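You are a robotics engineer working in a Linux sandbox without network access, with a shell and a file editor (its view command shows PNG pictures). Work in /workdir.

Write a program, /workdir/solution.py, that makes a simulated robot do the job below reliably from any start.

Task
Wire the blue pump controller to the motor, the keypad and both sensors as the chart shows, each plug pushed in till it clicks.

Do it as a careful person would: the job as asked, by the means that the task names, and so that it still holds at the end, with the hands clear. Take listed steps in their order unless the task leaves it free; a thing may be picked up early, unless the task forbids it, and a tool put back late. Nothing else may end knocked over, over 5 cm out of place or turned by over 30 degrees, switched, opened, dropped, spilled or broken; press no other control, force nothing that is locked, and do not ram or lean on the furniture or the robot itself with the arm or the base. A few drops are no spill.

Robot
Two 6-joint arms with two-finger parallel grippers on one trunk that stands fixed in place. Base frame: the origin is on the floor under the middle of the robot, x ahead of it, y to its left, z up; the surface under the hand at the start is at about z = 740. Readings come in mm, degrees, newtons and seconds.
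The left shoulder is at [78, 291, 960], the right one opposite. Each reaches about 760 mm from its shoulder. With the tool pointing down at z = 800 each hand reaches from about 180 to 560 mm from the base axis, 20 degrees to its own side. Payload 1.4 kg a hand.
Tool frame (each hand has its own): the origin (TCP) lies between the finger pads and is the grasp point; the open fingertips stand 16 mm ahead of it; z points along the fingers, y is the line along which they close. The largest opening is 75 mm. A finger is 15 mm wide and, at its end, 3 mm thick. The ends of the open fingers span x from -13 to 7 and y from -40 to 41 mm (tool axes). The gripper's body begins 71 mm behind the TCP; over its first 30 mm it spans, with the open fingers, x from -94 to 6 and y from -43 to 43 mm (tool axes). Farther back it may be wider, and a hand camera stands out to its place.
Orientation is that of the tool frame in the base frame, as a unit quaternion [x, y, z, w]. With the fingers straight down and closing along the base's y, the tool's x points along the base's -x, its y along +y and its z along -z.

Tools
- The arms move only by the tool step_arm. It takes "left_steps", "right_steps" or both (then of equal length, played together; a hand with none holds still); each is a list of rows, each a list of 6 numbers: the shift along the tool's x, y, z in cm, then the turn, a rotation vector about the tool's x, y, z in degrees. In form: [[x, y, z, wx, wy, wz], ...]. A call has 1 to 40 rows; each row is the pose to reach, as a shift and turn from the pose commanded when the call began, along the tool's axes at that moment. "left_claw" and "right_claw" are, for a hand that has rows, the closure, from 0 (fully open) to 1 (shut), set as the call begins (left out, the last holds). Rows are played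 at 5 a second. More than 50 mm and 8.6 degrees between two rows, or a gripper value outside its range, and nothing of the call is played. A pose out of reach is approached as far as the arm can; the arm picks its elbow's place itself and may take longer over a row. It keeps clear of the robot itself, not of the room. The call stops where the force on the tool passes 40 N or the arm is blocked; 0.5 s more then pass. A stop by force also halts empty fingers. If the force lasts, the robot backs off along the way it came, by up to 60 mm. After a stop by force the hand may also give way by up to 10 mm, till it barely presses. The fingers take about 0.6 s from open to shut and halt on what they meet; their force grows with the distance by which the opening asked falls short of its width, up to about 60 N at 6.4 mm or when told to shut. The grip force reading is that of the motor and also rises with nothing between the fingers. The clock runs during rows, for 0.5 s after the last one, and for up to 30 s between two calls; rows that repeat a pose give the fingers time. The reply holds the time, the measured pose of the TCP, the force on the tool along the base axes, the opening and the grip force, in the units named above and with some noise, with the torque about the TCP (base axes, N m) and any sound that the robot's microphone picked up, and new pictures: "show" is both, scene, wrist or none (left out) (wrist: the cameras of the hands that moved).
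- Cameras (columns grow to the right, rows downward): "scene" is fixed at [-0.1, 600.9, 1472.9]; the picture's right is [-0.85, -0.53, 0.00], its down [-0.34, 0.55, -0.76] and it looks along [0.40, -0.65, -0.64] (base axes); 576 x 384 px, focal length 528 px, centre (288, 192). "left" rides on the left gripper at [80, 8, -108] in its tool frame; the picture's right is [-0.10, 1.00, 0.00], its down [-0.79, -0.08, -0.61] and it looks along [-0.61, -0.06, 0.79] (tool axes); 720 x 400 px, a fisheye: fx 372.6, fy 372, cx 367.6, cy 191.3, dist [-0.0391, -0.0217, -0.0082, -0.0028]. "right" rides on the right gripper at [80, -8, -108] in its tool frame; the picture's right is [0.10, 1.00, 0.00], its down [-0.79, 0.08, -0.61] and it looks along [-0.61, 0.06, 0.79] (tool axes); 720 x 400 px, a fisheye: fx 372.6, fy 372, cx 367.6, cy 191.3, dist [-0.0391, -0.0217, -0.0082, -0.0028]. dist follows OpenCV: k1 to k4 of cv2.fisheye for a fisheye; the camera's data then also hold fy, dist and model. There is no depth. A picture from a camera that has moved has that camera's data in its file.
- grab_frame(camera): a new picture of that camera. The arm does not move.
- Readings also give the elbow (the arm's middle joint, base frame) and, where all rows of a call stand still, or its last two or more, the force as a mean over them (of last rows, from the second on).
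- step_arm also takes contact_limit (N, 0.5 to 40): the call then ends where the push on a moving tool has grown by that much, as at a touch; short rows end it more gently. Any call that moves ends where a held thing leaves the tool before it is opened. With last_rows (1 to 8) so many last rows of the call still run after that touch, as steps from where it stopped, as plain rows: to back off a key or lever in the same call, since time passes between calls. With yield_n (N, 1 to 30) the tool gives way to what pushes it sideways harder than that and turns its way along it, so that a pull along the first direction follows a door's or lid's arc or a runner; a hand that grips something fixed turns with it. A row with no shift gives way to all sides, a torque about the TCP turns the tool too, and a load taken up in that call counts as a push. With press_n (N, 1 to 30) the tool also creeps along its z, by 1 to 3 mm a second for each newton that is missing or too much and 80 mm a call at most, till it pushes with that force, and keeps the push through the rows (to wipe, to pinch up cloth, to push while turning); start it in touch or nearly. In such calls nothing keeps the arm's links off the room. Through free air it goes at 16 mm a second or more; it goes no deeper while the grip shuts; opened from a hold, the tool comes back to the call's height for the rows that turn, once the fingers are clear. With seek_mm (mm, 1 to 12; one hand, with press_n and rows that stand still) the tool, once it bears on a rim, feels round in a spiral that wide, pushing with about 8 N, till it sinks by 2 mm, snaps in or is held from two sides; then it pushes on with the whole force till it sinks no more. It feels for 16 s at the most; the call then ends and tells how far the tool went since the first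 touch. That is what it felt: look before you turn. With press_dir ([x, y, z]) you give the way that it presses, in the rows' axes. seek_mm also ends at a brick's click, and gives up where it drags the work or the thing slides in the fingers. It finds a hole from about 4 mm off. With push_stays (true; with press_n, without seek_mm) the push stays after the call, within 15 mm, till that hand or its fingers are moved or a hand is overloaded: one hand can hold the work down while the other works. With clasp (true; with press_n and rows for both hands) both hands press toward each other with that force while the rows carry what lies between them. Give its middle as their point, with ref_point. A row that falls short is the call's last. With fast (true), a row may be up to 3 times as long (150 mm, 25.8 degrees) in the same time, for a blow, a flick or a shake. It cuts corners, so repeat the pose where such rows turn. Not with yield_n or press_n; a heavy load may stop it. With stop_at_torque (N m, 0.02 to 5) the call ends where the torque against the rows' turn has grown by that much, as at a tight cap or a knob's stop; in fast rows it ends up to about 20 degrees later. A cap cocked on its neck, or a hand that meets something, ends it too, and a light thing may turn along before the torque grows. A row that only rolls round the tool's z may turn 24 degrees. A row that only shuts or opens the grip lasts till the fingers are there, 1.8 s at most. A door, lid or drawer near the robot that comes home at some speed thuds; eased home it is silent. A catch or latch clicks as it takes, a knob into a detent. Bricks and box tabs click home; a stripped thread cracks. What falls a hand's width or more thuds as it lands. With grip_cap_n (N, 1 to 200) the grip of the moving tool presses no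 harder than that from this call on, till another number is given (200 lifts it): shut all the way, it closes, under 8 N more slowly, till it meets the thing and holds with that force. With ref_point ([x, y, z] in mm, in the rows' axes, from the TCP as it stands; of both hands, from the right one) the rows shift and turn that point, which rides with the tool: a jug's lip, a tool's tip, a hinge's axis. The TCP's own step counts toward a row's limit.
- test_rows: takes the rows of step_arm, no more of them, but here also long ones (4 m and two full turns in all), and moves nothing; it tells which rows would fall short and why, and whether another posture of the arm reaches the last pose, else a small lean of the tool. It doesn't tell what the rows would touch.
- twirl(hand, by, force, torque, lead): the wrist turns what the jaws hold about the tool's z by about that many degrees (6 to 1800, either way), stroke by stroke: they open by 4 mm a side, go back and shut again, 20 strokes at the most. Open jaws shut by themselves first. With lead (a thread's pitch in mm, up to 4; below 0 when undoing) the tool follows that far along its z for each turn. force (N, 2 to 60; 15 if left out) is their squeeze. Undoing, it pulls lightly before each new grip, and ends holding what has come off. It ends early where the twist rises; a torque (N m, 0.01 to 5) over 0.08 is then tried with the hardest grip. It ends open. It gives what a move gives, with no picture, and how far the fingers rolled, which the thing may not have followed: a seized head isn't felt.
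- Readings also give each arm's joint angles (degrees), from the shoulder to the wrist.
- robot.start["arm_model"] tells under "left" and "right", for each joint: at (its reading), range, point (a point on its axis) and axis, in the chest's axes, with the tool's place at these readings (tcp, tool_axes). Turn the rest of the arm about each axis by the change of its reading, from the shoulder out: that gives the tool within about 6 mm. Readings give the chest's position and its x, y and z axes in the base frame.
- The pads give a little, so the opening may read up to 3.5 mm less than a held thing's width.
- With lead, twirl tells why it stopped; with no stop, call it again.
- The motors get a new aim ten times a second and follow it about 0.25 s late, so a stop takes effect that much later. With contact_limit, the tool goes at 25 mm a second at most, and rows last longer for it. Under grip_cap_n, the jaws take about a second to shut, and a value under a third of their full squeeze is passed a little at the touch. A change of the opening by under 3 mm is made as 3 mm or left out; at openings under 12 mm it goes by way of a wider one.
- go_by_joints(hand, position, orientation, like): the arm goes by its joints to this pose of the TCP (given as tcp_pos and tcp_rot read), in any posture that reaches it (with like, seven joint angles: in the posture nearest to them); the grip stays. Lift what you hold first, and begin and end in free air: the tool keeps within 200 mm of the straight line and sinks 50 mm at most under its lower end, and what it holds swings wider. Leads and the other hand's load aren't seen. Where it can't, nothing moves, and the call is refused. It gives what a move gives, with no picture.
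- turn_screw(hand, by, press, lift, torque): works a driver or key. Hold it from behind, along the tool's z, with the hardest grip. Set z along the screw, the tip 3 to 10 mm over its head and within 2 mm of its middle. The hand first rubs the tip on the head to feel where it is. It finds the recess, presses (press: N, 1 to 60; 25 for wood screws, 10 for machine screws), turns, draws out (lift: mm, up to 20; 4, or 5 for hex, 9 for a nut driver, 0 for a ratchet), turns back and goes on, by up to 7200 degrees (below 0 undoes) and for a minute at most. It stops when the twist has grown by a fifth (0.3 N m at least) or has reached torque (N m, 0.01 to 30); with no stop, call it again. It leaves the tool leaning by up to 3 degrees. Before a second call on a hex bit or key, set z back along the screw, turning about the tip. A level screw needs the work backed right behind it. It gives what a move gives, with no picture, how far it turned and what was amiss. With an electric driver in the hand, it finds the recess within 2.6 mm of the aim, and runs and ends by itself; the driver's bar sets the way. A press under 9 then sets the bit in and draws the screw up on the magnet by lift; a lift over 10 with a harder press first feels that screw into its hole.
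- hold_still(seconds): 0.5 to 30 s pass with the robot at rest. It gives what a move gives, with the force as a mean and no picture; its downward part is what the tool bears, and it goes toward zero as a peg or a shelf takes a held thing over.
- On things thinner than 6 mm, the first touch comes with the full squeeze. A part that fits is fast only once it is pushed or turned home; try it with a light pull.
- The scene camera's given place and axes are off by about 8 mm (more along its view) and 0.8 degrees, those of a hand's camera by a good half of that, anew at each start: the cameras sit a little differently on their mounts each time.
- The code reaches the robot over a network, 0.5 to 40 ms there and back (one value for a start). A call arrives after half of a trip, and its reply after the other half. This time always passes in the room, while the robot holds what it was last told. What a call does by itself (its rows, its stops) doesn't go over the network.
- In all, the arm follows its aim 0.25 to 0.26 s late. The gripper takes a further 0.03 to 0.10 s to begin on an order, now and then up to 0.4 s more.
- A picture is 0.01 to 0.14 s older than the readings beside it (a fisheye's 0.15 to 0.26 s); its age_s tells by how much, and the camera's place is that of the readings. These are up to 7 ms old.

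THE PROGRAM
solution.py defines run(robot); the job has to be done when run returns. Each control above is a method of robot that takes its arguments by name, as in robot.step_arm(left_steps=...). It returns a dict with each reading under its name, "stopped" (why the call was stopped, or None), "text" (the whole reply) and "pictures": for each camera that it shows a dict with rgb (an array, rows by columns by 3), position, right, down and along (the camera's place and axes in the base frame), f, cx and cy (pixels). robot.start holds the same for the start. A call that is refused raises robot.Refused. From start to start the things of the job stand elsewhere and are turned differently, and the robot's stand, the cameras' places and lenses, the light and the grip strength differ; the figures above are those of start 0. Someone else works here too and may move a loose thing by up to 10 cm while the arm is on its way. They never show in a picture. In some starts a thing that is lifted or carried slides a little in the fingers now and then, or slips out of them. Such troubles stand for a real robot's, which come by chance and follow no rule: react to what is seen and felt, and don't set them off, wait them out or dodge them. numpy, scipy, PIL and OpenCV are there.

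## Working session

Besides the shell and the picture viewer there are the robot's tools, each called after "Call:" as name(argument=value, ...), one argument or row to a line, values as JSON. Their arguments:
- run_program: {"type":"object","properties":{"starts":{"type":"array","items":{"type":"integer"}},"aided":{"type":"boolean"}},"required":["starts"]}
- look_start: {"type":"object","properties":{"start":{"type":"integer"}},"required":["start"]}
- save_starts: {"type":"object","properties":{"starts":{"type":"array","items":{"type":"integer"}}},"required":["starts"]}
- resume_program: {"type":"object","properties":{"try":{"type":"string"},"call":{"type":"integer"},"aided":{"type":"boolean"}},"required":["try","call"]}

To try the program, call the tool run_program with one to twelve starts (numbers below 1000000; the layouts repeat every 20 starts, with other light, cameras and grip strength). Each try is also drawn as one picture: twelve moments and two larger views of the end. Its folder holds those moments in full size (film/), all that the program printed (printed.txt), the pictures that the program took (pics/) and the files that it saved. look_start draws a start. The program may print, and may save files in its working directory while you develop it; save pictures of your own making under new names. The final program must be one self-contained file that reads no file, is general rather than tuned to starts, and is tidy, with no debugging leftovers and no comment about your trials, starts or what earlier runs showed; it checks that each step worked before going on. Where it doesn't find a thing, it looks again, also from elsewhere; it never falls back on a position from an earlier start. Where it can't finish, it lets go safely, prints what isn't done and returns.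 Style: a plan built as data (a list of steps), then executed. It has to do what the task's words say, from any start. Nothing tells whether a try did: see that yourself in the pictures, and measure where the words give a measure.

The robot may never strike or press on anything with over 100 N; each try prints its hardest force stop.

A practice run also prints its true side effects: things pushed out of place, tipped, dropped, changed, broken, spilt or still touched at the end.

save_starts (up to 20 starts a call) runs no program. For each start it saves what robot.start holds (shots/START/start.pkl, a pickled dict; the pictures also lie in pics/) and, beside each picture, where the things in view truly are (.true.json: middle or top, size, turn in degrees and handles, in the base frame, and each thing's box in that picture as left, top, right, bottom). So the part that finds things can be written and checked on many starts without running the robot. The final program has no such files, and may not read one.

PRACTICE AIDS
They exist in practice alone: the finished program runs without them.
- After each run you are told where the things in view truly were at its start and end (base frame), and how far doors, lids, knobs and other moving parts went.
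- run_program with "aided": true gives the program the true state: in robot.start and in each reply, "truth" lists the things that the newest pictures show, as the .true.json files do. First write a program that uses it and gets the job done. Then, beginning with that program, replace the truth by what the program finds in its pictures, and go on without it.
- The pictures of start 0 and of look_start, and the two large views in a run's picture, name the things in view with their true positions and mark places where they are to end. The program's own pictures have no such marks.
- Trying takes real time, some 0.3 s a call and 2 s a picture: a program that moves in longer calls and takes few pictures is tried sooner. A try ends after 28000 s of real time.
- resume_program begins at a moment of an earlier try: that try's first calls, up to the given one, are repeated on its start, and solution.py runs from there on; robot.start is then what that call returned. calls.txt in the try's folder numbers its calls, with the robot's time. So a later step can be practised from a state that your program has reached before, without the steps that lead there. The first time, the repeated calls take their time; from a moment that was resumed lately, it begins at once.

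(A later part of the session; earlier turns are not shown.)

```bash
cd /workdir && ls && ls src runs && cat src/a_geom.py
```

```text
lib0.py
mont.py
pics
runs
shots
solution.py
src
start0
t1.py
t10.py
t11.py
t2.py
t3.py
t4.py
t5.py
t6.py
t7.py
t8.py
t9.py
tmp
vis0.py
runs:
002_start0
003_start0
004_start0
004_start1
004_start13
004_start4

src:
a_geom.py
b_things.py
"""Wires the pump controller to the motor, the keypad and both sensors.

The hand cameras find the sockets and, on the way, calibrate the arms against them. Each plug is
found on the mat, taken from behind with a leaning hand, measured in the grip, lined up with its
socket and pushed in till it clicks.

Lengths are in mm, angles in degrees, forces in N. Poses are 4 x 4 matrices.
"""
from dataclasses import dataclass

import cv2
import numpy as np
from scipy.ndimage import gaussian_filter1d
from scipy.spatial.transform import Rotation


# ---------------------------------------------------------------- geometry

def pose(position=(0, 0, 0), rotation=None):
    T = np.eye(4)
    T[:3, 3] = position
    if rotation is not None:
        T[:3, :3] = rotation
    return T


def inverse(T):
    return pose(-T[:3, :3].T @ T[:3, 3], T[:3, :3].T)


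def apply(T, points):
    return np.asarray(points, float) @ T[:3, :3].T + T[:3, 3]


def turn(x=0.0, y=0.0, z=0.0):
    return pose(rotation=cv2.Rodrigues(np.radians([x, y, z]))[0])


def shift(x=0.0, y=0.0, z=0.0):
    return pose((x, y, z))


def from_vector(v):
    """The pose for a shift and a rotation vector."""
    return shift(*v[:3]) @ turn(*v[3:])


def to_vector(T):
    return np.r_[T[:3, 3], Rotation.from_matrix(T[:3, :3]).as_rotvec(degrees=True)]


def heading(T):
    """The direction of a pose's x axis, seen from above."""
    return float(np.degrees(np.arctan2(T[1, 0], T[0, 0])))


def wrap(angle):
    return (angle + 180) % 360 - 180


def unit(v):
    return v / (np.linalg.norm(v, axis=-1, keepdims=True) + 1e-12)


def solve(residuals, x, mean, information, scale):
    """One robust Gauss-Newton step under a Gaussian prior. Gives the state and its information."""
    r = residuals(x)
    J = np.array([(residuals(x + 1e-3 * e) - r) / 1e-3 for e in np.eye(len(x))]).T
    w = 1 / (1 + (r / scale) ** 2)
    H = information + J.T @ (J * w[:, None])
    return x - np.linalg.solve(H, J.T @ (w * r) + information @ (x - mean)), H


# ---------------------------------------------------------------- pictures

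@dataclass
class Outline:
    """Points on a thing's visible lines, in its own frame. Where width is 0 the line is an edge
    whose colour mix rises toward `across`; else it is a bar of that width, bright in the mix."""
    points: np.ndarray
    along: np.ndarray
    across: np.ndarray
    mix: np.ndarray
    width: np.ndarray

    @staticmethod
    def of(lines):
        """From lines given as (start, end, across, mix, width, number of points)."""
        rows = []
        for a, b, across, mix, width, count in lines:
            a, b = np.array(a, float), np.array(b, float)
            rows += [np.r_[a + (b - a) * s, unit(b - a), across, mix, width]
                     for s in (np.arange(count) + 0.5) / count]
        rows = np.array(rows)
        return Outline(rows[:, :3], rows[:, 3:6], rows[:, 6:9], rows[:, 9:12], rows[:, 12])


@dataclass
class Match:
    """Where an outline's points were found in a picture."""
    points: np.ndarray
    pixels: np.ndarray
    normals: np.ndarray
    share: float

    def errors(self, picture, T):
        return ((picture.project(apply(T, self.points)) - self.pixels) * self.normals).sum(1)


class Picture:
    """A picture of a hand's fisheye camera. Poses passed in are in the camera's frame."""

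    def __init__(self, data):
        self.rgb = np.asarray(data["rgb"], np.float32)
        self.focal = np.array([data["f"], data["fy"]])
        self.centre = np.array([data["cx"], data["cy"]])
        self.dist = np.asarray(data["dist"])
        axes = np.array([data["right"], data["down"], data["along"]]).T
        self.read_pose = pose(data["position"], Rotation.from_matrix(axes).as_matrix())

    def radius(self, angle):
        k, a = self.dist, angle * angle
        return angle * (1 + a * (k[0] + a * (k[1] + a * (k[2] + a * k[3]))))

    def project(self, points):
        r = np.hypot(points[..., 0], points[..., 1]) + 1e-9
        angle = np.minimum(np.arctan2(r, points[..., 2]), 1.3)
        return points[..., :2] * (self.radius(angle) / r)[..., None] * self.focal + self.centre

    def contains(self, pixels, margin=4):
        size = np.array(self.rgb.shape[1::-1])
        return (((pixels > margin) & (pixels < size - margin)).all(-1)
                & (np.linalg.norm(pixels - self.centre, axis=-1) < 345))

    def sample(self, pixels, image=None, method=cv2.INTER_LINEAR):
        flat = np.ascontiguousarray(pixels, np.float32).reshape(len(pixels), -1, 2)
        image = self.rgb if image is None else image
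        values = cv2.remap(image, flat, None, method, borderMode=cv2.BORDER_REPLICATE)
        return values.reshape(pixels.shape[:-1] + image.shape[2:])

    def draw(self, outline, T):
        """An outline's pixels, its normals there and the half widths of its bars."""
        points, R = apply(T, outline.points), T[:3, :3]
        pixels = self.project(points)
        tangent = self.project(points + 0.1 * outline.along @ R.T) - pixels
        normals = unit(tangent[:, ::-1] * [-1, 1])
        scale = ((self.project(points + 0.1 * outline.across @ R.T) - pixels) * normals).sum(1) * 10
        return pixels, normals * np.sign(scale)[:, None], outline.width * abs(scale) / 2

    def search(self, outline, T, span):
        """The shift in pixels, up to span, at which the outline fits best."""
        pixels, normals, half = self.draw(outline, T)
        steps = np.arange(-span, span + 1.0)
        shifts = np.stack(np.meshgrid(steps, steps), -1).reshape(-1, 2)
        smooth = cv2.GaussianBlur(self.rgb, (0, 0), 1.0)

        def value(offset):
            at = (pixels + normals * offset[:, None])[:, None] + shifts
            return (self.sample(at, smooth) * outline.mix[:, None]).sum(-1)

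        above, below = value(half + 2), value(-half - 2)
        response = np.where(half[:, None] > 0, value(half * 0) - np.maximum(above, below), above - below)
        score = np.tanh(response[self.contains(pixels)] / 40).sum(0)
        return shifts[np.argmax(score - 0.02 * np.linalg.norm(shifts, axis=1))]

    def match(self, outline, T, reach, offset=(0, 0)):
        """Finds the outline's lines within reach pixels of where the pose puts them."""
        pixels, normals, half = self.draw(outline, T)
        pixels = pixels + offset
        step, pad = 0.25, np.ceil(min(half.max(), 12) + 4)
        line = np.arange(-reach - pad, reach + pad + 0.01, step)
        profile = self.sample(pixels[:, None] + normals[:, None] * line[:, None], method=cv2.INTER_CUBIC)
        slope = gaussian_filter1d((profile * outline.mix[:, None]).sum(-1), 3.2, order=1) / step
        places = np.arange(-reach, reach + 0.01, step)
        rows = np.arange(len(pixels))

        def slope_at(at):
            index = np.stack(np.broadcast_arrays((at - line[0]) / step, rows[:, None]), -1)
            return self.sample(index, slope.astype(np.float32))

        flank = np.where(half > 0, np.maximum(half, 1.2), 0)[:, None]
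        rise, fall = slope_at(places - flank), -slope_at(places + flank)
        score = np.where(flank > 0, np.sqrt(rise.clip(0) * fall.clip(0)), rise)
        best = score.argmax(1)
        found = ((score.max(1) > 5) & (best > 0) & (best < len(places) - 1) & self.contains(pixels)
                 & ((half == 0) | (half > 0.8)))
        best = best.clip(1, len(places) - 2)
        a, b, c = (score[rows, best + i] for i in (-1, 0, 1))
        at = places[best] + step * 0.5 * (a - c) / np.minimum(a - 2 * b + c, -1e-6)
        return Match(outline.points[found], (pixels + normals * at[:, None])[found], normals[found],
                     float((found & (abs(at) < 1)).mean()))
```

```bash
cd /workdir && cat src/b_things.py && cat lib0.py && cat solution.py && cat mont.py
```

```text
# ---------------------------------------------------------------- the equipment

TABLE = 740.0
SOCKET_HEIGHT = 43.5
PLUG_LENGTH = 30.0              # of a plug's body, without nose and sleeve
SLEEVE_LENGTH = 12.0
CORNER = 1.5                    # radius of a plug's edges


@dataclass(frozen=True)
class Lead:
    width: float
    height: float
    nose: float
    keyed: bool
    plug_mix: tuple
    frame_mix: tuple


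LEADS = {
    "red": Lead(22, 16, 12, True, (1, -0.8, -0.2), (1, -0.5, -0.3)),
    "yellow": Lead(16, 14, 13, True, (1, 0, -1), (0.6, 0.5, -0.6)),
    "blue": Lead(14, 14, 10, False, (-0.3, -0.9, 1.2), (-0.5, -0.2, 1)),
    "white": Lead(14, 14, 10, False, (0.6, -0.2, 0.4), (0.33, 0.33, 0.33)),
}


@dataclass(frozen=True)
class Device:
    sockets: dict               # colour of a socket's frame: its place to the left of the middle
    frame: tuple                # half width and half height of the frames
    foot: float                 # half length of the straight part of the lower front edge


DEVICES = {
    "controller": Device({"yellow": 72, "red": 24, "white": -24, "blue": -72}, (16.5, 13.5), 92),
    "motor": Device({"red": 0}, (16.1, 13.1), 20),
    "keypad": Device({"yellow": 0}, (16.4, 13.3), 26),
    "pressure sensor": Device({"blue": 0}, (15.8, 12.8), 18),
    "flow sensor": Device({"white": 0}, (15.8, 12.8), 18),
}
FRAME_BAR = 3.0
CONTROLLER_TOP = 31.6           # above the sockets
MAT_MIX = (-0.3, 1.1, 0)


def device_outline(name):
    """A device's front; x points into it, and the origin is level with its sockets."""
    device = DEVICES[name]
    (w, h), foot = device.frame, device.foot
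    lines = [((0, -foot, -SOCKET_HEIGHT), (0, foot, -SOCKET_HEIGHT), (0, 0, -1), MAT_MIX, 0, int(foot / 2.5))]
    if name == "controller":
        lines.append(((0, -foot, CONTROLLER_TOP), (0, foot, CONTROLLER_TOP), (0, 0, 1), (0, 0.5, 0.5), 0, 30))
    for colour, y in device.sockets.items():
        mix = LEADS[colour].frame_mix
        for s in (-1, 1):
            lines.append(((0, y - w + 2.5, s * h), (0, y + w - 2.5, s * h), (0, 0, 1), mix, FRAME_BAR, 12))
            lines.append(((0, y + s * w, 2.5 - h), (0, y + s * w, h - 2.5), (0, 1, 0), mix, FRAME_BAR, 10))
    return Outline.of(lines)


def finger_outline(opening):
    """The ends of both fingers as the hand's camera sees them, in the tool's frame."""
    lines = []
    for s in (-1, 1):
        for a, b, across, count in (((6.15, 0.7, 16), (6.15, 2.5, 16), (0, 0, 1), 5),
                                    ((6.15, 3.2, 14), (6.15, 7.05, -8), (0, s, 0), 14),
                                    ((5.15, 0, 15.5), (-4, 0, 15.7), (0, -s, 0), 7),
                                    ((-6, 0, 14), (-15, 0, 4), (0, -s, 0), 7)):
            a, b = ((x, s * (opening / 2 + y), z) for x, y, z in (a, b))
            lines.append((a, b, across, MAT_MIX, 0, count))
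    return Outline.of(lines)


def plug_corners(colour, inset=0.0):
    lead = LEADS[colour]
    half = np.array([PLUG_LENGTH, lead.width, lead.height]) / 2 - inset
    return np.array([(x, y, z) for x in (-1, 1) for y in (-1, 1) for z in (-1, 1)]) * half


def plug_outline(colour, T):
    """The rim of a plug's body as the camera sees it at the pose T; x points to the nose."""
    eye = inverse(T)[:3, 3]
    corners = plug_corners(colour, CORNER)
    lines = []
    for i, j in ((i, i + bit) for i in range(8) for bit in (1, 2, 4) if not i & bit):
        a, b = corners[i], corners[j]
        out = unit(np.cross(a - eye, b - eye))
        out *= np.sign(out @ a)
        if ((corners - a) @ out).max() < 1e-6:
            seen = np.linalg.norm(np.cross(b - a, unit(a - eye)))
            lines.append((a + CORNER * out, b + CORNER * out, -out, LEADS[colour].plug_mix, 0, max(2, int(seen))))
    return Outline.of(lines)


def colourfulness(rgb):
    """How much of each lead's colour the pixels hold."""
    r, g, b = np.moveaxis(rgb, -1, 0)
    low, high = rgb.min(-1), rgb.max(-1)
    return {"red": r - np.maximum(g, b), "yellow": np.minimum(r, g) - b,
            "blue": b - np.maximum(r, 0.8 * g), "white": 1.5 * low - 0.5 * high}


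def colour_masks(rgb):
    """The pixels that have each lead's colour, and those of the black sleeves, judged against the mat."""
    rgb = cv2.GaussianBlur(rgb, (0, 0), 0.8)
    r, g, b = np.moveaxis(rgb, -1, 0)
    green = (g > 1.15 * r) & (g > 1.05 * b) & (g > 40)
    mat = np.median(g[green]) if green.any() else 120.0
    low, high = rgb.min(-1), rgb.max(-1)
    return {"red": (r > 1.55 * g) & (r > 1.5 * b) & (r > 0.4 * mat),
            "yellow": (np.minimum(r, g) > 1.4 * b) & (g > 0.66 * r) & (r > 0.9 * g) & (r > 0.7 * mat),
            "blue": (b > 1.28 * g) & (b > 1.5 * r) & (b > 0.45 * mat),
            "white": (low > 0.8 * high) & (low > 0.95 * mat),
            "black": (high < 0.62 * mat) & (g < 1.2 * r + 4)}


def find_frames(picture, camera):
    """The coloured frames of the sockets in a picture, as (colour, place)."""
    ty, tz = np.meshgrid(np.arange(-24.0, 25), np.arange(-19.0, 20))
    templates = [np.clip(2 - abs(np.maximum(abs(ty) - 16.3, abs(tz - slope * ty) - 13.3)), 0, 1).astype(np.float32)
                 for slope in (-0.1, 0, 0.1)]
    y, z = np.meshgrid(camera[1, 3] - np.arange(-330.0, 330), TABLE + SOCKET_HEIGHT - np.arange(-55.0, 55))
    hits = []
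    for x in camera[0, 3] + np.geomspace(130, 400, 26):
        wall = np.stack([np.full_like(y, x), y, z], -1)
        front = picture.sample(picture.project(apply(inverse(camera), wall)))
        for colour, amount in colourfulness(front).items():
            for template in templates:
                likeness = cv2.matchTemplate(amount, template, cv2.TM_CCOEFF_NORMED)
                plain = template - template.mean()
                likeness[cv2.matchTemplate(amount, plain / (plain ** 2).sum(), cv2.TM_CCORR) < 20] = 0
                peaks = (likeness > 0.68) & (likeness == cv2.dilate(likeness, np.ones((15, 15))))
                hits += [(likeness[i, j], colour, wall[i + 19, j + 24]) for i, j in zip(*np.nonzero(peaks))]
    frames = []
    for _, colour, place in sorted(hits, key=lambda hit: -hit[0]):
        way = unit(place - camera[:3, 3])
        if all(np.linalg.norm(way - unit(other - camera[:3, 3])) > 0.05 for _, other in frames):
            frames.append((colour, place))
    return frames


def fit_plug(picture, colour, parent, guess, spread, span):
    """Fits a plug's body to a picture. `parent` is the pose, seen from the camera, of the frame that
    the guess is given in; `spread` tells how far the guess may be off, in the plug's axes.
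    Gives the plug's pose in that frame and the share of its rim that was found there."""
    def seen(x):
        return parent @ guess @ from_vector(x)

    x, information = np.zeros(6), np.diag(1 / np.square(spread, dtype=float))
    offset = picture.search(plug_outline(colour, seen(x)), seen(x), span)
    for turn_number, reach in enumerate((5, 4, 3, 2, 2)):
        first = turn_number == 0
        match = picture.match(plug_outline(colour, seen(x)), seen(x), reach, offset * first)
        if len(match.points) < 8:
            return guess, 0.0
        for scale in (100 if first else 4, 2):
            x, _ = solve(lambda v: match.errors(picture, seen(v)) / 0.7, x, np.zeros(6), information, scale)
    return guess @ from_vector(x), picture.match(plug_outline(colour, seen(x)), seen(x), 2).share


def plug_likeness(picture, masks, colour, T):
    """How well the colours in and around a plug at the pose T, seen from the camera, bear it out."""
    def share(mask, pixels):
        return float(picture.sample(pixels, mask.astype(np.float32)).mean())

    rim, inward, _ = picture.draw(plug_outline(colour, T), T)
    scale = picture.focal[0] / np.linalg.norm(T[:3, 3])
    inside, outside = (share(masks[colour], rim + inward * max(1.5, scale * 1.5) * s) for s in (1, -1))
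    axis = np.outer(np.linspace(0, 1, 6), (1, 0, 0))
    rear = axis * -5 - (PLUG_LENGTH / 2 + 5, 0, 0)
    tail = axis * -8 - (PLUG_LENGTH / 2 + SLEEVE_LENGTH + 3, 0, 0)
    cord = cv2.dilate(masks[colour].astype(np.uint8), np.ones((3, 3)))
    return inside - outside, (share(masks["black"], picture.project(apply(T, rear)))
                              + share(cord, picture.project(apply(T, tail)))) / 2


@dataclass
class Plug:
    """A plug that lies on the mat."""
    colour: str
    pose: np.ndarray
    score: float

    @property
    def place(self):
        return self.pose[:3, 3]

    @property
    def on_edge(self):
        return abs(self.pose[2, 2]) < 0.7


def lying_pose(colour, place, yaw, on_edge):
    lead = LEADS[colour]
    z = TABLE + (lead.width if on_edge else lead.height) / 2
    return shift(place[0], place[1], z) @ turn(z=yaw) @ turn(x=90 * on_edge)


def find_plugs(picture, camera, colour):
    """The plugs of one colour that a picture shows on the mat, the surest first."""
    lead, view = LEADS[colour], inverse(camera)
    masks = colour_masks(picture.rgb)
    x, y = np.meshgrid(np.arange(120.0, 640), np.arange(-560.0, 560))
    mat = np.stack([x, y, np.full_like(x, TABLE + lead.height / 2)], -1)
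    pixels = picture.project(apply(view, mat))
    plan = (picture.sample(pixels, masks[colour].astype(np.float32)) > 0.5) & picture.contains(pixels)
    plan &= np.linalg.norm(mat - camera[:3, 3], axis=-1) < 2.6 * (camera[2, 3] - TABLE) + 60
    bodies = cv2.morphologyEx(plan.astype(np.uint8), cv2.MORPH_OPEN, cv2.getStructuringElement(cv2.MORPH_ELLIPSE, (10, 10)))
    count, labels, stats, _ = cv2.connectedComponentsWithStats(bodies)
    plugs = []
    for label in range(1, count):
        if not 200 < stats[label, cv2.CC_STAT_AREA] < 5000:
            continue
        blob = mat[labels == label]
        seeds = [blob.mean(0)]
        if len(blob) > 1.7 * PLUG_LENGTH * lead.width:
            axes = np.linalg.svd(blob - seeds[0], full_matrices=False)[2]
            seeds += [blob[(blob - seeds[0]) @ axis * s > 0].mean(0) for axis in axes[:2] for s in (-1, 1)]
        for seed in seeds:
            def merit(yaw):
                return sum(plug_likeness(picture, masks, colour, view @ lying_pose(colour, seed, yaw, False)))

            yaw = max(range(0, 360, 10), key=merit)
            if merit(yaw) < 0.7:
                continue
            for on_edge in {False, lead.keyed}:
                T, share = fit_plug(picture, colour, view, lying_pose(colour, seed, yaw, on_edge),
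                                    (6, 1, 6, 2, 10, 2) if on_edge else (6, 6, 1, 2, 2, 10), 3)
                body, tail = plug_likeness(picture, masks, colour, view @ T)
                if share > 0.5 and body > 0.55 and tail > 0.35:
                    plugs.append(Plug(colour, T, share + body + 0.5 * tail - 0.1 * on_edge))
    return distinct(plugs)


def distinct(plugs):
    kept = []
    for plug in sorted(plugs, key=lambda p: -p.score):
        if all(np.linalg.norm(plug.place - other.place) > 13 for other in kept):
            kept.append(plug)
    return kept
import numpy as np, cv2, pickle
from scipy.spatial.transform import Rotation as Rot
from scipy.optimize import least_squares
def pose(R,p):
    T=np.eye(4); T[:3,:3]=R; T[:3,3]=p; return T
def inv(T): return pose(T[:3,:3].T,-T[:3,:3].T@T[:3,3])
def tf(T,P): return np.asarray(P,float)@T[:3,:3].T+T[:3,3]
def ex(v): return pose(Rot.from_rotvec(v[3:6],degrees=True).as_matrix(),v[:3])
def lg(T): return np.r_[T[:3,3],Rot.from_matrix(T[:3,:3]).as_rotvec(degrees=True)]
class Cam:
    def __init__(s,p):
        s.rgb=p['rgb']; R=np.array([p['right'],p['down'],p['along']]).T
        s.T=pose(Rot.from_matrix(R).as_matrix(),p['position']); s.f=np.array([p['f'],p['fy']]); s.c=np.array([p['cx'],p['cy']]); s.k=np.array(p['dist'])
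    def pc(s,P):
        r=np.hypot(P[...,0],P[...,1])+1e-9; t=np.arctan2(r,P[...,2]); t2=t*t
        d=t*(1+t2*(s.k[0]+t2*(s.k[1]+t2*(s.k[2]+t2*s.k[3]))))
        return P[...,:2]*(d/r)[...,None]*s.f+s.c
    def proj(s,P,T=None): return s.pc(tf(inv(s.T if T is None else T),P))
    def ray(s,uv):
        m=(np.asarray(uv,float)-s.c)/s.f; d=np.linalg.norm(m,axis=-1)+1e-9
        t=np.linspace(0,1.35,500); t2=t*t
        t=np.interp(d,t*(1+t2*(s.k[0]+t2*(s.k[1]+t2*(s.k[2]+t2*s.k[3])))),t)
        return np.concatenate([m*(np.sin(t)/d)[...,None],np.cos(t)[...,None]],-1)
    def onz(s,uv,z,T=None):
        T=s.T if T is None else T
        d=s.ray(uv)@T[:3,:3].T
        return T[:3,3]+d*((z-T[2,3])/d[...,2])[...,None]
    def warp(s,P,T=None):
        uv=s.proj(P,T).astype(np.float32)
        return cv2.remap(s.rgb,uv[...,0],uv[...,1],cv2.INTER_CUBIC)
np.set_printoptions(precision=2,suppress=True,linewidth=170)
J=[0,1,3,4,5,6]
class Kin:
    def __init__(s,start,h):
        m=start['arm_model'][h]; s.h=h
        s.q0=np.array(m['at'])[J]; s.pt=np.array(m['point'])[J]+[0,0,960]; s.ax=np.array(m['axis'])[J]; s.ax/=np.linalg.norm(s.ax,axis=1)[:,None]
        s.T0=pose(Rot.from_matrix(np.array(m['tool_axes']).T).as_matrix(),np.array(m['tcp'])+[0,0,960])
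    def chain(s,q):
        T=np.eye(4);P=[];A=[]
        Rs=Rot.from_rotvec(s.ax*(q-s.q0)[:,None],degrees=True).as_matrix()
        for R,p,a in zip(Rs,s.pt,s.ax):
            P.append(tf(T,p));A.append(T[:3,:3]@a)
            T=T@pose(R,p-R@p)
        return T@s.T0,np.array(P),np.array(A)
    def fk(s,q): return s.chain(q)[0]
    def jac(s,q):
        T,P,A=s.chain(q); return np.vstack([np.cross(A,T[:3,3]-P).T*np.pi/180,A.T])
    def ik(s,T,q):
        q=np.array(q,float)
        for i in range(20):
            F=s.fk(q); e=np.r_[T[:3,3]-F[:3,3],Rot.from_matrix(T[:3,:3]@F[:3,:3].T).as_rotvec(degrees=True)]
            q+=np.clip(np.linalg.solve(s.jac(q),e),-20,20)
            if abs(e).max()<1e-3:break
        return q
def tcp(r,h): return pose(Rot.from_quat(r[h+'_tcp_rot']).as_matrix(),r[h+'_tcp_pos'])
def qq(r,h): return np.array(r[h+'_joint angles'])[J]
import numpy as np, pickle, os, sys, time
from scipy.spatial.transform import Rotation as Rot
def toolR(yaw,tilt):
    R0=np.array([[-1,0,0],[0,1,0],[0,0,-1.]])
    return Rot.from_euler('z',yaw,degrees=True).as_matrix()@Rot.from_euler('y',-tilt,degrees=True).as_matrix()@R0
def run(robot):
    s=robot.start
    cmd={h:(np.array(s[h+'_tcp_pos']),Rot.from_quat(s[h+'_tcp_rot']).as_matrix()) for h in ('left','right')}
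    log=[s]
    rng=np.random.default_rng(int(abs(s['left_tcp_pos'][0]*10)))
    def move(h,p,R,show='wrist',hold=2,**k):
        p0,R0=cmd[h]; d=R0.T@(np.array(p)-p0); w=Rot.from_matrix(R0.T@R).as_rotvec(degrees=True)
        n=int(max(np.linalg.norm(d)/40,np.linalg.norm(w)/8))+1
        rows=[list(d*i/n/10)+list(w*i/n) for i in range(1,n+1)]
        rows+=[rows[-1]]*hold
        r=robot.step_arm(**{h+'_steps':rows},show=show,**k)
        cmd[h]=(np.array(p,float),R)
        r['cmd']=(h,p,R)
        if r['stopped']: print(h,p,r['stopped'])
        log.append(r)
        return r
    T=s['truth']
    y0=np.mean([t['centre'][1] for t in T if t['name'] in('blue plug','yellow plug')])
    move('right',[300,-350,950],toolR(0,10),show='none')
    for h,sg,cols in (('left',1,('red','yellow')),('right',-1,('white','blue'))):
        move(h,[400,y0+sg*150,930],toolR(0,10))
        move(h,[400,y0+sg*150,860],toolR(0,25))
        move(h,[400,y0+sg*20,860],toolR(0,25))
        for i in range(9):
            y=y0+sg*(rng.uniform(-30,100) if i<5 else rng.uniform(100,300))
            move(h,[rng.uniform(420,470),y,rng.uniform(805,830)],toolR(rng.uniform(-10,10),rng.uniform(30,38)))
        p=np.array([430,y0+sg*50,810.])
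        move(h,p,toolR(0,35),show='none')
        for ax,st in ((0,2),(1,1),(2,1),(1,-1),(2,-1),(0,-2)):
            for i in range(7):
                p=p+np.eye(3)[ax]*st*1.5
                move(h,p,toolR(0,35),show='wrist' if i==6 else 'none',hold=0 if i<6 else 2)
        for t in T:
            if t['name'] in [c+' plug' for c in cols]:
                yaw=(t['yaw']+90+180)%360-180; c=np.array(t['centre'])
                R=toolR(yaw,35)
                p=c+[0,0,50]
                move(h,[p[0],p[1],860],R,show='none')
                move(h,p,R,**{h+'_claw':0.5})
        move(h,[p[0],p[1],880],R,show='none',**{h+'_claw':0})
        move(h,[330,sg*330,950],toolR(0,10),show='none')
    pickle.dump(log,open('log.pkl','wb'))
import sys,cv2,numpy as np
def mont(files,cols,out,scale=1.0,labels=None):
    ims=[cv2.imread(f) if isinstance(f,str) else f for f in files]
    if scale!=1: ims=[cv2.resize(i,None,fx=scale,fy=scale,interpolation=cv2.INTER_CUBIC if scale>1 else cv2.INTER_AREA) for i in ims]
    h=max(i.shape[0] for i in ims); w=max(i.shape[1] for i in ims)
    rows=(len(ims)+cols-1)//cols
    M=np.zeros((rows*h,cols*w,3),np.uint8)
    for k,i in enumerate(ims):
        r,c=divmod(k,cols); M[r*h:r*h+i.shape[0],c*w:c*w+i.shape[1]]=i
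        if labels: cv2.putText(M,str(labels[k]),(c*w+4,r*h+16),cv2.FONT_HERSHEY_SIMPLEX,0.5,(255,0,255),2)
    cv2.imwrite(out,M)
if __name__=='__main__':
    mont(sys.argv[4:],int(sys.argv[1]),sys.argv[2],float(sys.argv[3]),[f.split('/')[-1][:-4] for f in sys.argv[4:]])
```

View /workdir/start0/pics/000_scene.png

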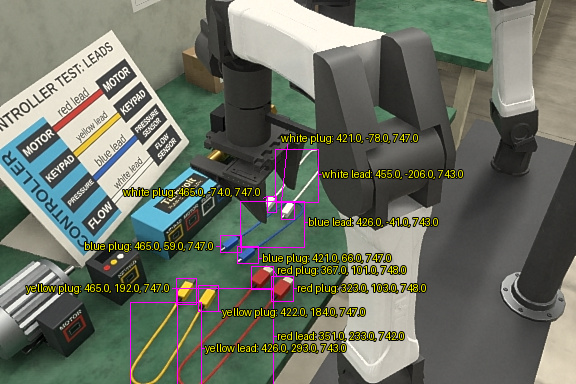

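```bash
cd /workdir && ls runs/004_start1/pics | head -80 | tr '\n' ' '; cat t11.py; cat t9.py; cat t10.py; python3 -c "
import pickle
s=pickle.load(open('shots/0/start.pkl','rb'))
print(s['arm_model'])
"
```

```text
000_left.json 000_left.png 000_right.json 000_right.png 000_scene.json 000_scene.png 002_left.json 002_left.png 003_left.json 003_left.png 005_left.json 005_left.png 006_left.json 006_left.png 007_left.json 007_left.png 008_left.json 008_left.png 010_left.json 010_left.png 011_left.json 011_left.png 012_left.json 012_left.png 013_left.json 013_left.png 015_left.json 015_left.png 016_left.json 016_left.png 025_left.json 025_left.png 033_left.json 033_left.png 041_left.json 041_left.png 049_left.json 049_left.png 057_left.json 057_left.png 065_left.json 065_left.png 068_left.json 068_left.png 071_left.json 071_left.png 073_left.json 073_left.png 076_left.json 076_left.png 080_right.json 080_right.png 081_right.json 081_right.png 082_right.json 082_right.png 084_right.json 084_right.png 085_right.json 085_right.png 086_right.json 086_right.png 087_right.json 087_right.png 089_right.json 089_right.png 090_right.json 090_right.png 091_right.json 091_right.png 092_right.json 092_right.png 094_right.json 094_right.png 103_right.json 103_right.png 111_right.json 111_right.png 119_right.json 119_right.png import pickle,json,time
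exec(open('src/a_geom.py').read()+open('src/b_things.py').read())
np.set_printoptions(precision=1,suppress=True,linewidth=170)
tot=0;miss=0
for i in range(0,40,1):
    s=pickle.load(open(f'shots/{i}/start.pkl','rb'))
    for h in('left','right'):
        if (i+(h=='left'))%2: continue
        p=Picture(s['pictures'][h]); T=[t for t in json.load(open(f'shots/{i}/pics/000_{h}.true.json'))['things'] if 'box' in t]
        t0=time.time(); out=[]
        for c in LEADS:
            P=find_plugs(p,p.read_pose,c); TT=[t for t in T if t['name']==c+' plug']; used=set()
            for pl in P:
                u=p.project(apply(inverse(p.read_pose),pl.place))
                m=[k for k,t in enumerate(TT) if t['box'][0]<u[0]<t['box'][2] and t['box'][1]<u[1]<t['box'][3]]
                if m:
                    used.add(m[0]); e=wrap(heading(pl.pose)-TT[m[0]]['yaw']-90)
                    if abs(e)>12 or pl.on_edge: out.append(f'{c} yaw{e:.0f} edge{pl.on_edge} {pl.score:.2f}@{u}')
                else: out.append(f'FALSE {c} {u} {pl.place} {pl.score:.2f}')
            for k,t in enumerate(TT):
                b=t['box']
                if b[3]<150 and b[1]>6 and b[0]>60 and b[2]<660:
                    tot+=1
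                    if k not in used: miss+=1; out.append(f'MISS {c} {b}')
        if out: print(i,h,round(time.time()-t0,1),*out)
print(tot,miss)
import pickle,sys
exec(open('src/a_geom.py').read())
np.set_printoptions(precision=2,suppress=True,linewidth=170)
from scipy.optimize import least_squares
from mont import mont
def tcp(r,h): return pose(r[h+'_tcp_pos'],Rotation.from_quat(r[h+'_tcp_rot']).as_matrix())
MIX=(-.3,1.2,0)
def fingers(g,op):
    xa,xd,zd,xe,tb,tc,tc2=g; L=[]
    for s in(-1,1):
        P=lambda x,d,z:(x,s*(op/2+d),z)
        L+=[(P(xa,.4,16),P(xa,tb-.4,16),(0,0,1),MIX,0,4),(P(xa,tb,16),P(xa,tc,-14),(0,s,0),MIX,0,16),
            (P(xa,0,16),P(xd,0,zd),(0,-s,0),MIX,0,5),(P(xd,0,zd),P(xe,0,zd-10),(0,-s,0),MIX,0,8)]
    return Outline.of(L)
groups={}
for i in range(40):
    s=pickle.load(open(f'shots/{i}/start.pkl','rb'))
    for h in('left','right'): groups[i,h]=[(Picture(s['pictures'][h]),s[h+'_opening'],tcp(s,h))]
for st in(0,1,4,13):
    L=pickle.load(open(f'runs/004_start{st}/log.pkl','rb'))
    for i,r in enumerate(L):
        if r['pictures'] and (56<i<67 or i>121): h=r['cmd'][0]; groups[st,h].append((Picture(r['pictures'][h]),r[h+'_opening'],tcp(r,h)))
NOM={h:from_vector(np.mean([to_vector(inverse(g[0][2])@g[0][0].read_pose) for k,g in groups.items() if k[1]==h],0)) for h in('left','right')}
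print({h:to_vector(T) for h,T in NOM.items()})
g=np.array([2,-9,15,-18,2.5,14,0.]); X={}
info=np.diag(1/np.r_[[3.]*3,[.4]*3]**2)
for k,G in groups.items():
    p,op,_=G[0]; o=fingers(g,op); x=np.zeros(6); T=lambda x:inverse(NOM[k[1]]@from_vector(x))
    sh=p.search(o,T(x),30)
    for it,reach in enumerate((5,5,4,3,3)):
        m=p.match(o,T(x),reach,sh if it==0 else (0,0))
        for j in range(3): x,_=solve(lambda x:m.errors(p,T(x))/.5,x,0*x,info,100 if it+j==0 else 3)
    X[k]=x
keys=list(groups)
for it in range(6):
    H=np.eye(7)*.05;b=np.zeros(7);rs=[]
    for k in keys:
        T=lambda x:inverse(NOM[k[1]]@from_vector(x)); ms=[]
        for p,op,_ in groups[k]:
            o=fingers(g,op); m=p.match(o,T(X[k]),3); ix=[int(np.argmin(abs(o.points-a).sum(1))) for a in m.points]; ms.append((p,op,m,ix))
        f=lambda v:np.concatenate([((p.project(apply(T(v[7:]),fingers(v[:7],op).points[ix]))-m.pixels)*m.normals).sum(1)/.5 for p,op,m,ix in ms])
        X[k],_=solve(lambda x:f(np.r_[g,x]),X[k],np.zeros(6),info,2)
        v=np.r_[g,X[k]]; r=f(v); Jm=np.array([(f(v+e*1e-3)-r)/1e-3 for e in np.eye(13)]).T; w=1/(1+r*r/4); rs.append(r)
        A=Jm.T@(Jm*w[:,None]); gg=Jm.T@(w*r); A[7:,7:]+=info; gg[7:]+=info@X[k]; S=A[:7,7:]@np.linalg.inv(A[7:,7:])
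        H+=A[:7,:7]-S@A[7:,:7]; b+=gg[:7]-S@gg[7:]
    g=g-np.linalg.solve(H,b); print(g,np.median(abs(np.concatenate(rs)))*.5)
A=np.array([X[k] for k in keys]); print(A.mean(0),A.std(0),abs(A).max(0))
print(sorted([round(groups[k][0][0].match(fingers(g,75.1),inverse(NOM[k[1]]@from_vector(X[k])),3).share,2) for k in keys]))
print({k:X[k] for k in keys if len(groups[k])>1})
ims=[]
for k in keys[:4]:
    p,op,_=groups[k][-1]; u,n,_=p.draw(fingers(g,op),inverse(NOM[k[1]]@from_vector(X[k])))
    im=cv2.resize(p.rgb[130:250,270:460,::-1].astype(np.uint8),None,fx=3.7,fy=3.7,interpolation=cv2.INTER_CUBIC)
    for a in (u-[270,130]+.5)*3.7-.5: cv2.circle(im,tuple(np.round(a).astype(int)),1,(255,0,255),-1)
    ims.append(im)
mont(ims,2,'tmp/a.png')
src=open('t9.py').read(); exec(src[:src.index('g=np.array([2')])
def fingers(g,op):
    xa,di,zd,xe,tb,tc,_=g; L=[]
    for s in(-1,1):
        P=lambda x,d,z:(x,s*(op/2+d),z)
        L+=[(P(xa,.7,16),P(xa,2.5,16),(0,0,1),MIX,0,5),(P(xa,tb,14),P(xa,tc,-8),(0,s,0),MIX,0,14),
            (P(xa-1,di,15.5),P(-4,di,zd),(0,-s,0),MIX,0,7),(P(-6,di,14),P(xe,di,4),(0,-s,0),MIX,0,7)]
    return Outline.of(L)
g=np.array([5.6,-.3,15.5,-15,3.0,6.9,0.]); X={}
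info=np.diag(1/np.r_[[3.]*3,[.3]*3]**2)
for k in groups: groups[k]=groups[k][:1]
keys=list(groups)
def init():
  for k,G in groups.items():
    p,op,_=G[0]; o=fingers(g,op); x=np.zeros(6); T=lambda x:inverse(NOM[k[1]]@from_vector(x))
    best=None
    for dz in(-8,-4,0,4,8):
      x=np.array([0,0,dz,0,0,0.]); sh=p.search(o,T(x),30)
      for it,reach in enumerate((4,4,3,3)):
        m=p.match(o,T(x),reach,sh if it==0 else (0,0))
        for j in range(2): x,_=solve(lambda x:m.errors(p,T(x))/.5,x,0*x,info,100 if it+j==0 else 3)
      if best is None or m.share>best[0]: best=(m.share,x)
    X[k]=best[1]
init()
for it in range(4):
    H=np.eye(7)*.5;b=np.zeros(7);rs=[]
    for k in keys:
        T=lambda x:inverse(NOM[k[1]]@from_vector(x)); ms=[]
        for p,op,_ in groups[k]:
            o=fingers(g,op); m=p.match(o,T(X[k]),3); ix=[int(np.argmin(abs(o.points-a).sum(1))) for a in m.points]; ms.append((p,op,m,ix))
        f=lambda v:np.concatenate([((p.project(apply(T(v[7:]),fingers(v[:7],op).points[ix]))-m.pixels)*m.normals).sum(1)/.5 for p,op,m,ix in ms])
        X[k],_=solve(lambda x:f(np.r_[g,x]),X[k],np.zeros(6),info,2)
        v=np.r_[g,X[k]]; r=f(v); Jm=np.array([(f(v+e*1e-3)-r)/1e-3 for e in np.eye(13)]).T; w=1/(1+r*r/4); rs.append(r)
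        A=Jm.T@(Jm*w[:,None]); gg=Jm.T@(w*r); A[7:,7:]+=info; gg[7:]+=info@X[k]; S=A[:7,7:]@np.linalg.inv(A[7:,7:])
        H+=A[:7,:7]-S@A[7:,:7]; b+=gg[:7]-S@gg[7:]
    g=g-np.linalg.solve(H,b); print(g,np.median(abs(np.concatenate(rs)))*.5)
A=np.array([X[k] for k in keys]); print(A.mean(0),A.std(0),abs(A).max(0))
print(sorted([round(groups[k][0][0].match(fingers(g,75.1),inverse(NOM[k[1]]@from_vector(X[k])),3).share,2) for k in keys]))
for k in keys:
    if k[0] in(0,1,4,13): print(k,X[k])
{'left': {'at': [27.54, 9.71, 0.0, 86.88, 83.3, 89.83, 27.29], 'range': [[-148.0, 173.0], [-88.0, 118.0], [0.0, 0.0], [2.0, 175.0], [-88.0, 88.0], [2.0, 178.0], [-118.0, 118.0]], 'point': [[60.0, 300.0, -40.9], [77.7, 290.7, 0.0], [77.7, 290.7, 0.0], [117.2, 270.1, 260.2], [339.1, 154.4, 291.7], [374.3, 136.1, 217.8], [339.3, 154.3, 182.4]], 'axis': [[0.0, 0.0, -1.0], [0.4624, 0.8867, 0.0], [0.0, 0.0, 0.0], [0.4624, 0.8867, 0.0], [0.4624, 0.8867, 0.0], [0.8867, -0.4624, 0.002], [-0.0004, 0.0035, 1.0]], 'slides': [False, False, False, False, False, False, False], 'tcp': [295.3, 154.0, 51.4], 'tool_axes': [[-1.0, 0.0043, -0.0004], [0.0043, 1.0, -0.0035], [0.0004, -0.0035, -1.0]]}, 'right': {'at': [31.3, 15.95, 0.0, 84.12, 79.72, 90.12, 31.08], 'range': [[-148.0, 173.0], [-88.0, 118.0], [0.0, 0.0], [2.0, 175.0], [-88.0, 88.0], [2.0, 178.0], [-118.0, 118.0]], 'point': [[60.0, -300.0, -40.9], [77.1, -289.6, 0.0], [77.1, -289.6, 0.0], [139.1, -251.9, 253.8], [354.2, -121.1, 270.1], [388.2, -100.5, 196.2], [354.6, -121.0, 160.8]], 'axis': [[0.0, 0.0, 1.0], [-0.5195, 0.8545, 0.0], [0.0, 0.0, 0.0], [-0.5195, 0.8545, 0.0], [-0.5195, 0.8545, 0.0], [-0.8545, -0.5195, -0.0037], [0.0042, 0.0002, -1.0]], 'slides': [False, False, False, False, False, False, False], 'tcp': [311.1, -121.2, 29.6], 'tool_axes':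 [[-1.0, -0.0038, -0.0042], [-0.0038, 1.0, 0.0002], [0.0042, 0.0002, -1.0]]}}
```

```bash
cd /workdir && python3 mont.py 2 tmp/a.png 1 runs/004_start1/pics/003_left.png runs/004_start1/pics/008_left.png runs/004_start1/pics/015_left.png runs/004_start1/pics/068_left.png runs/004_start1/pics/073_left.png runs/004_start1/pics/092_right.png
```

```text
(no output)
```

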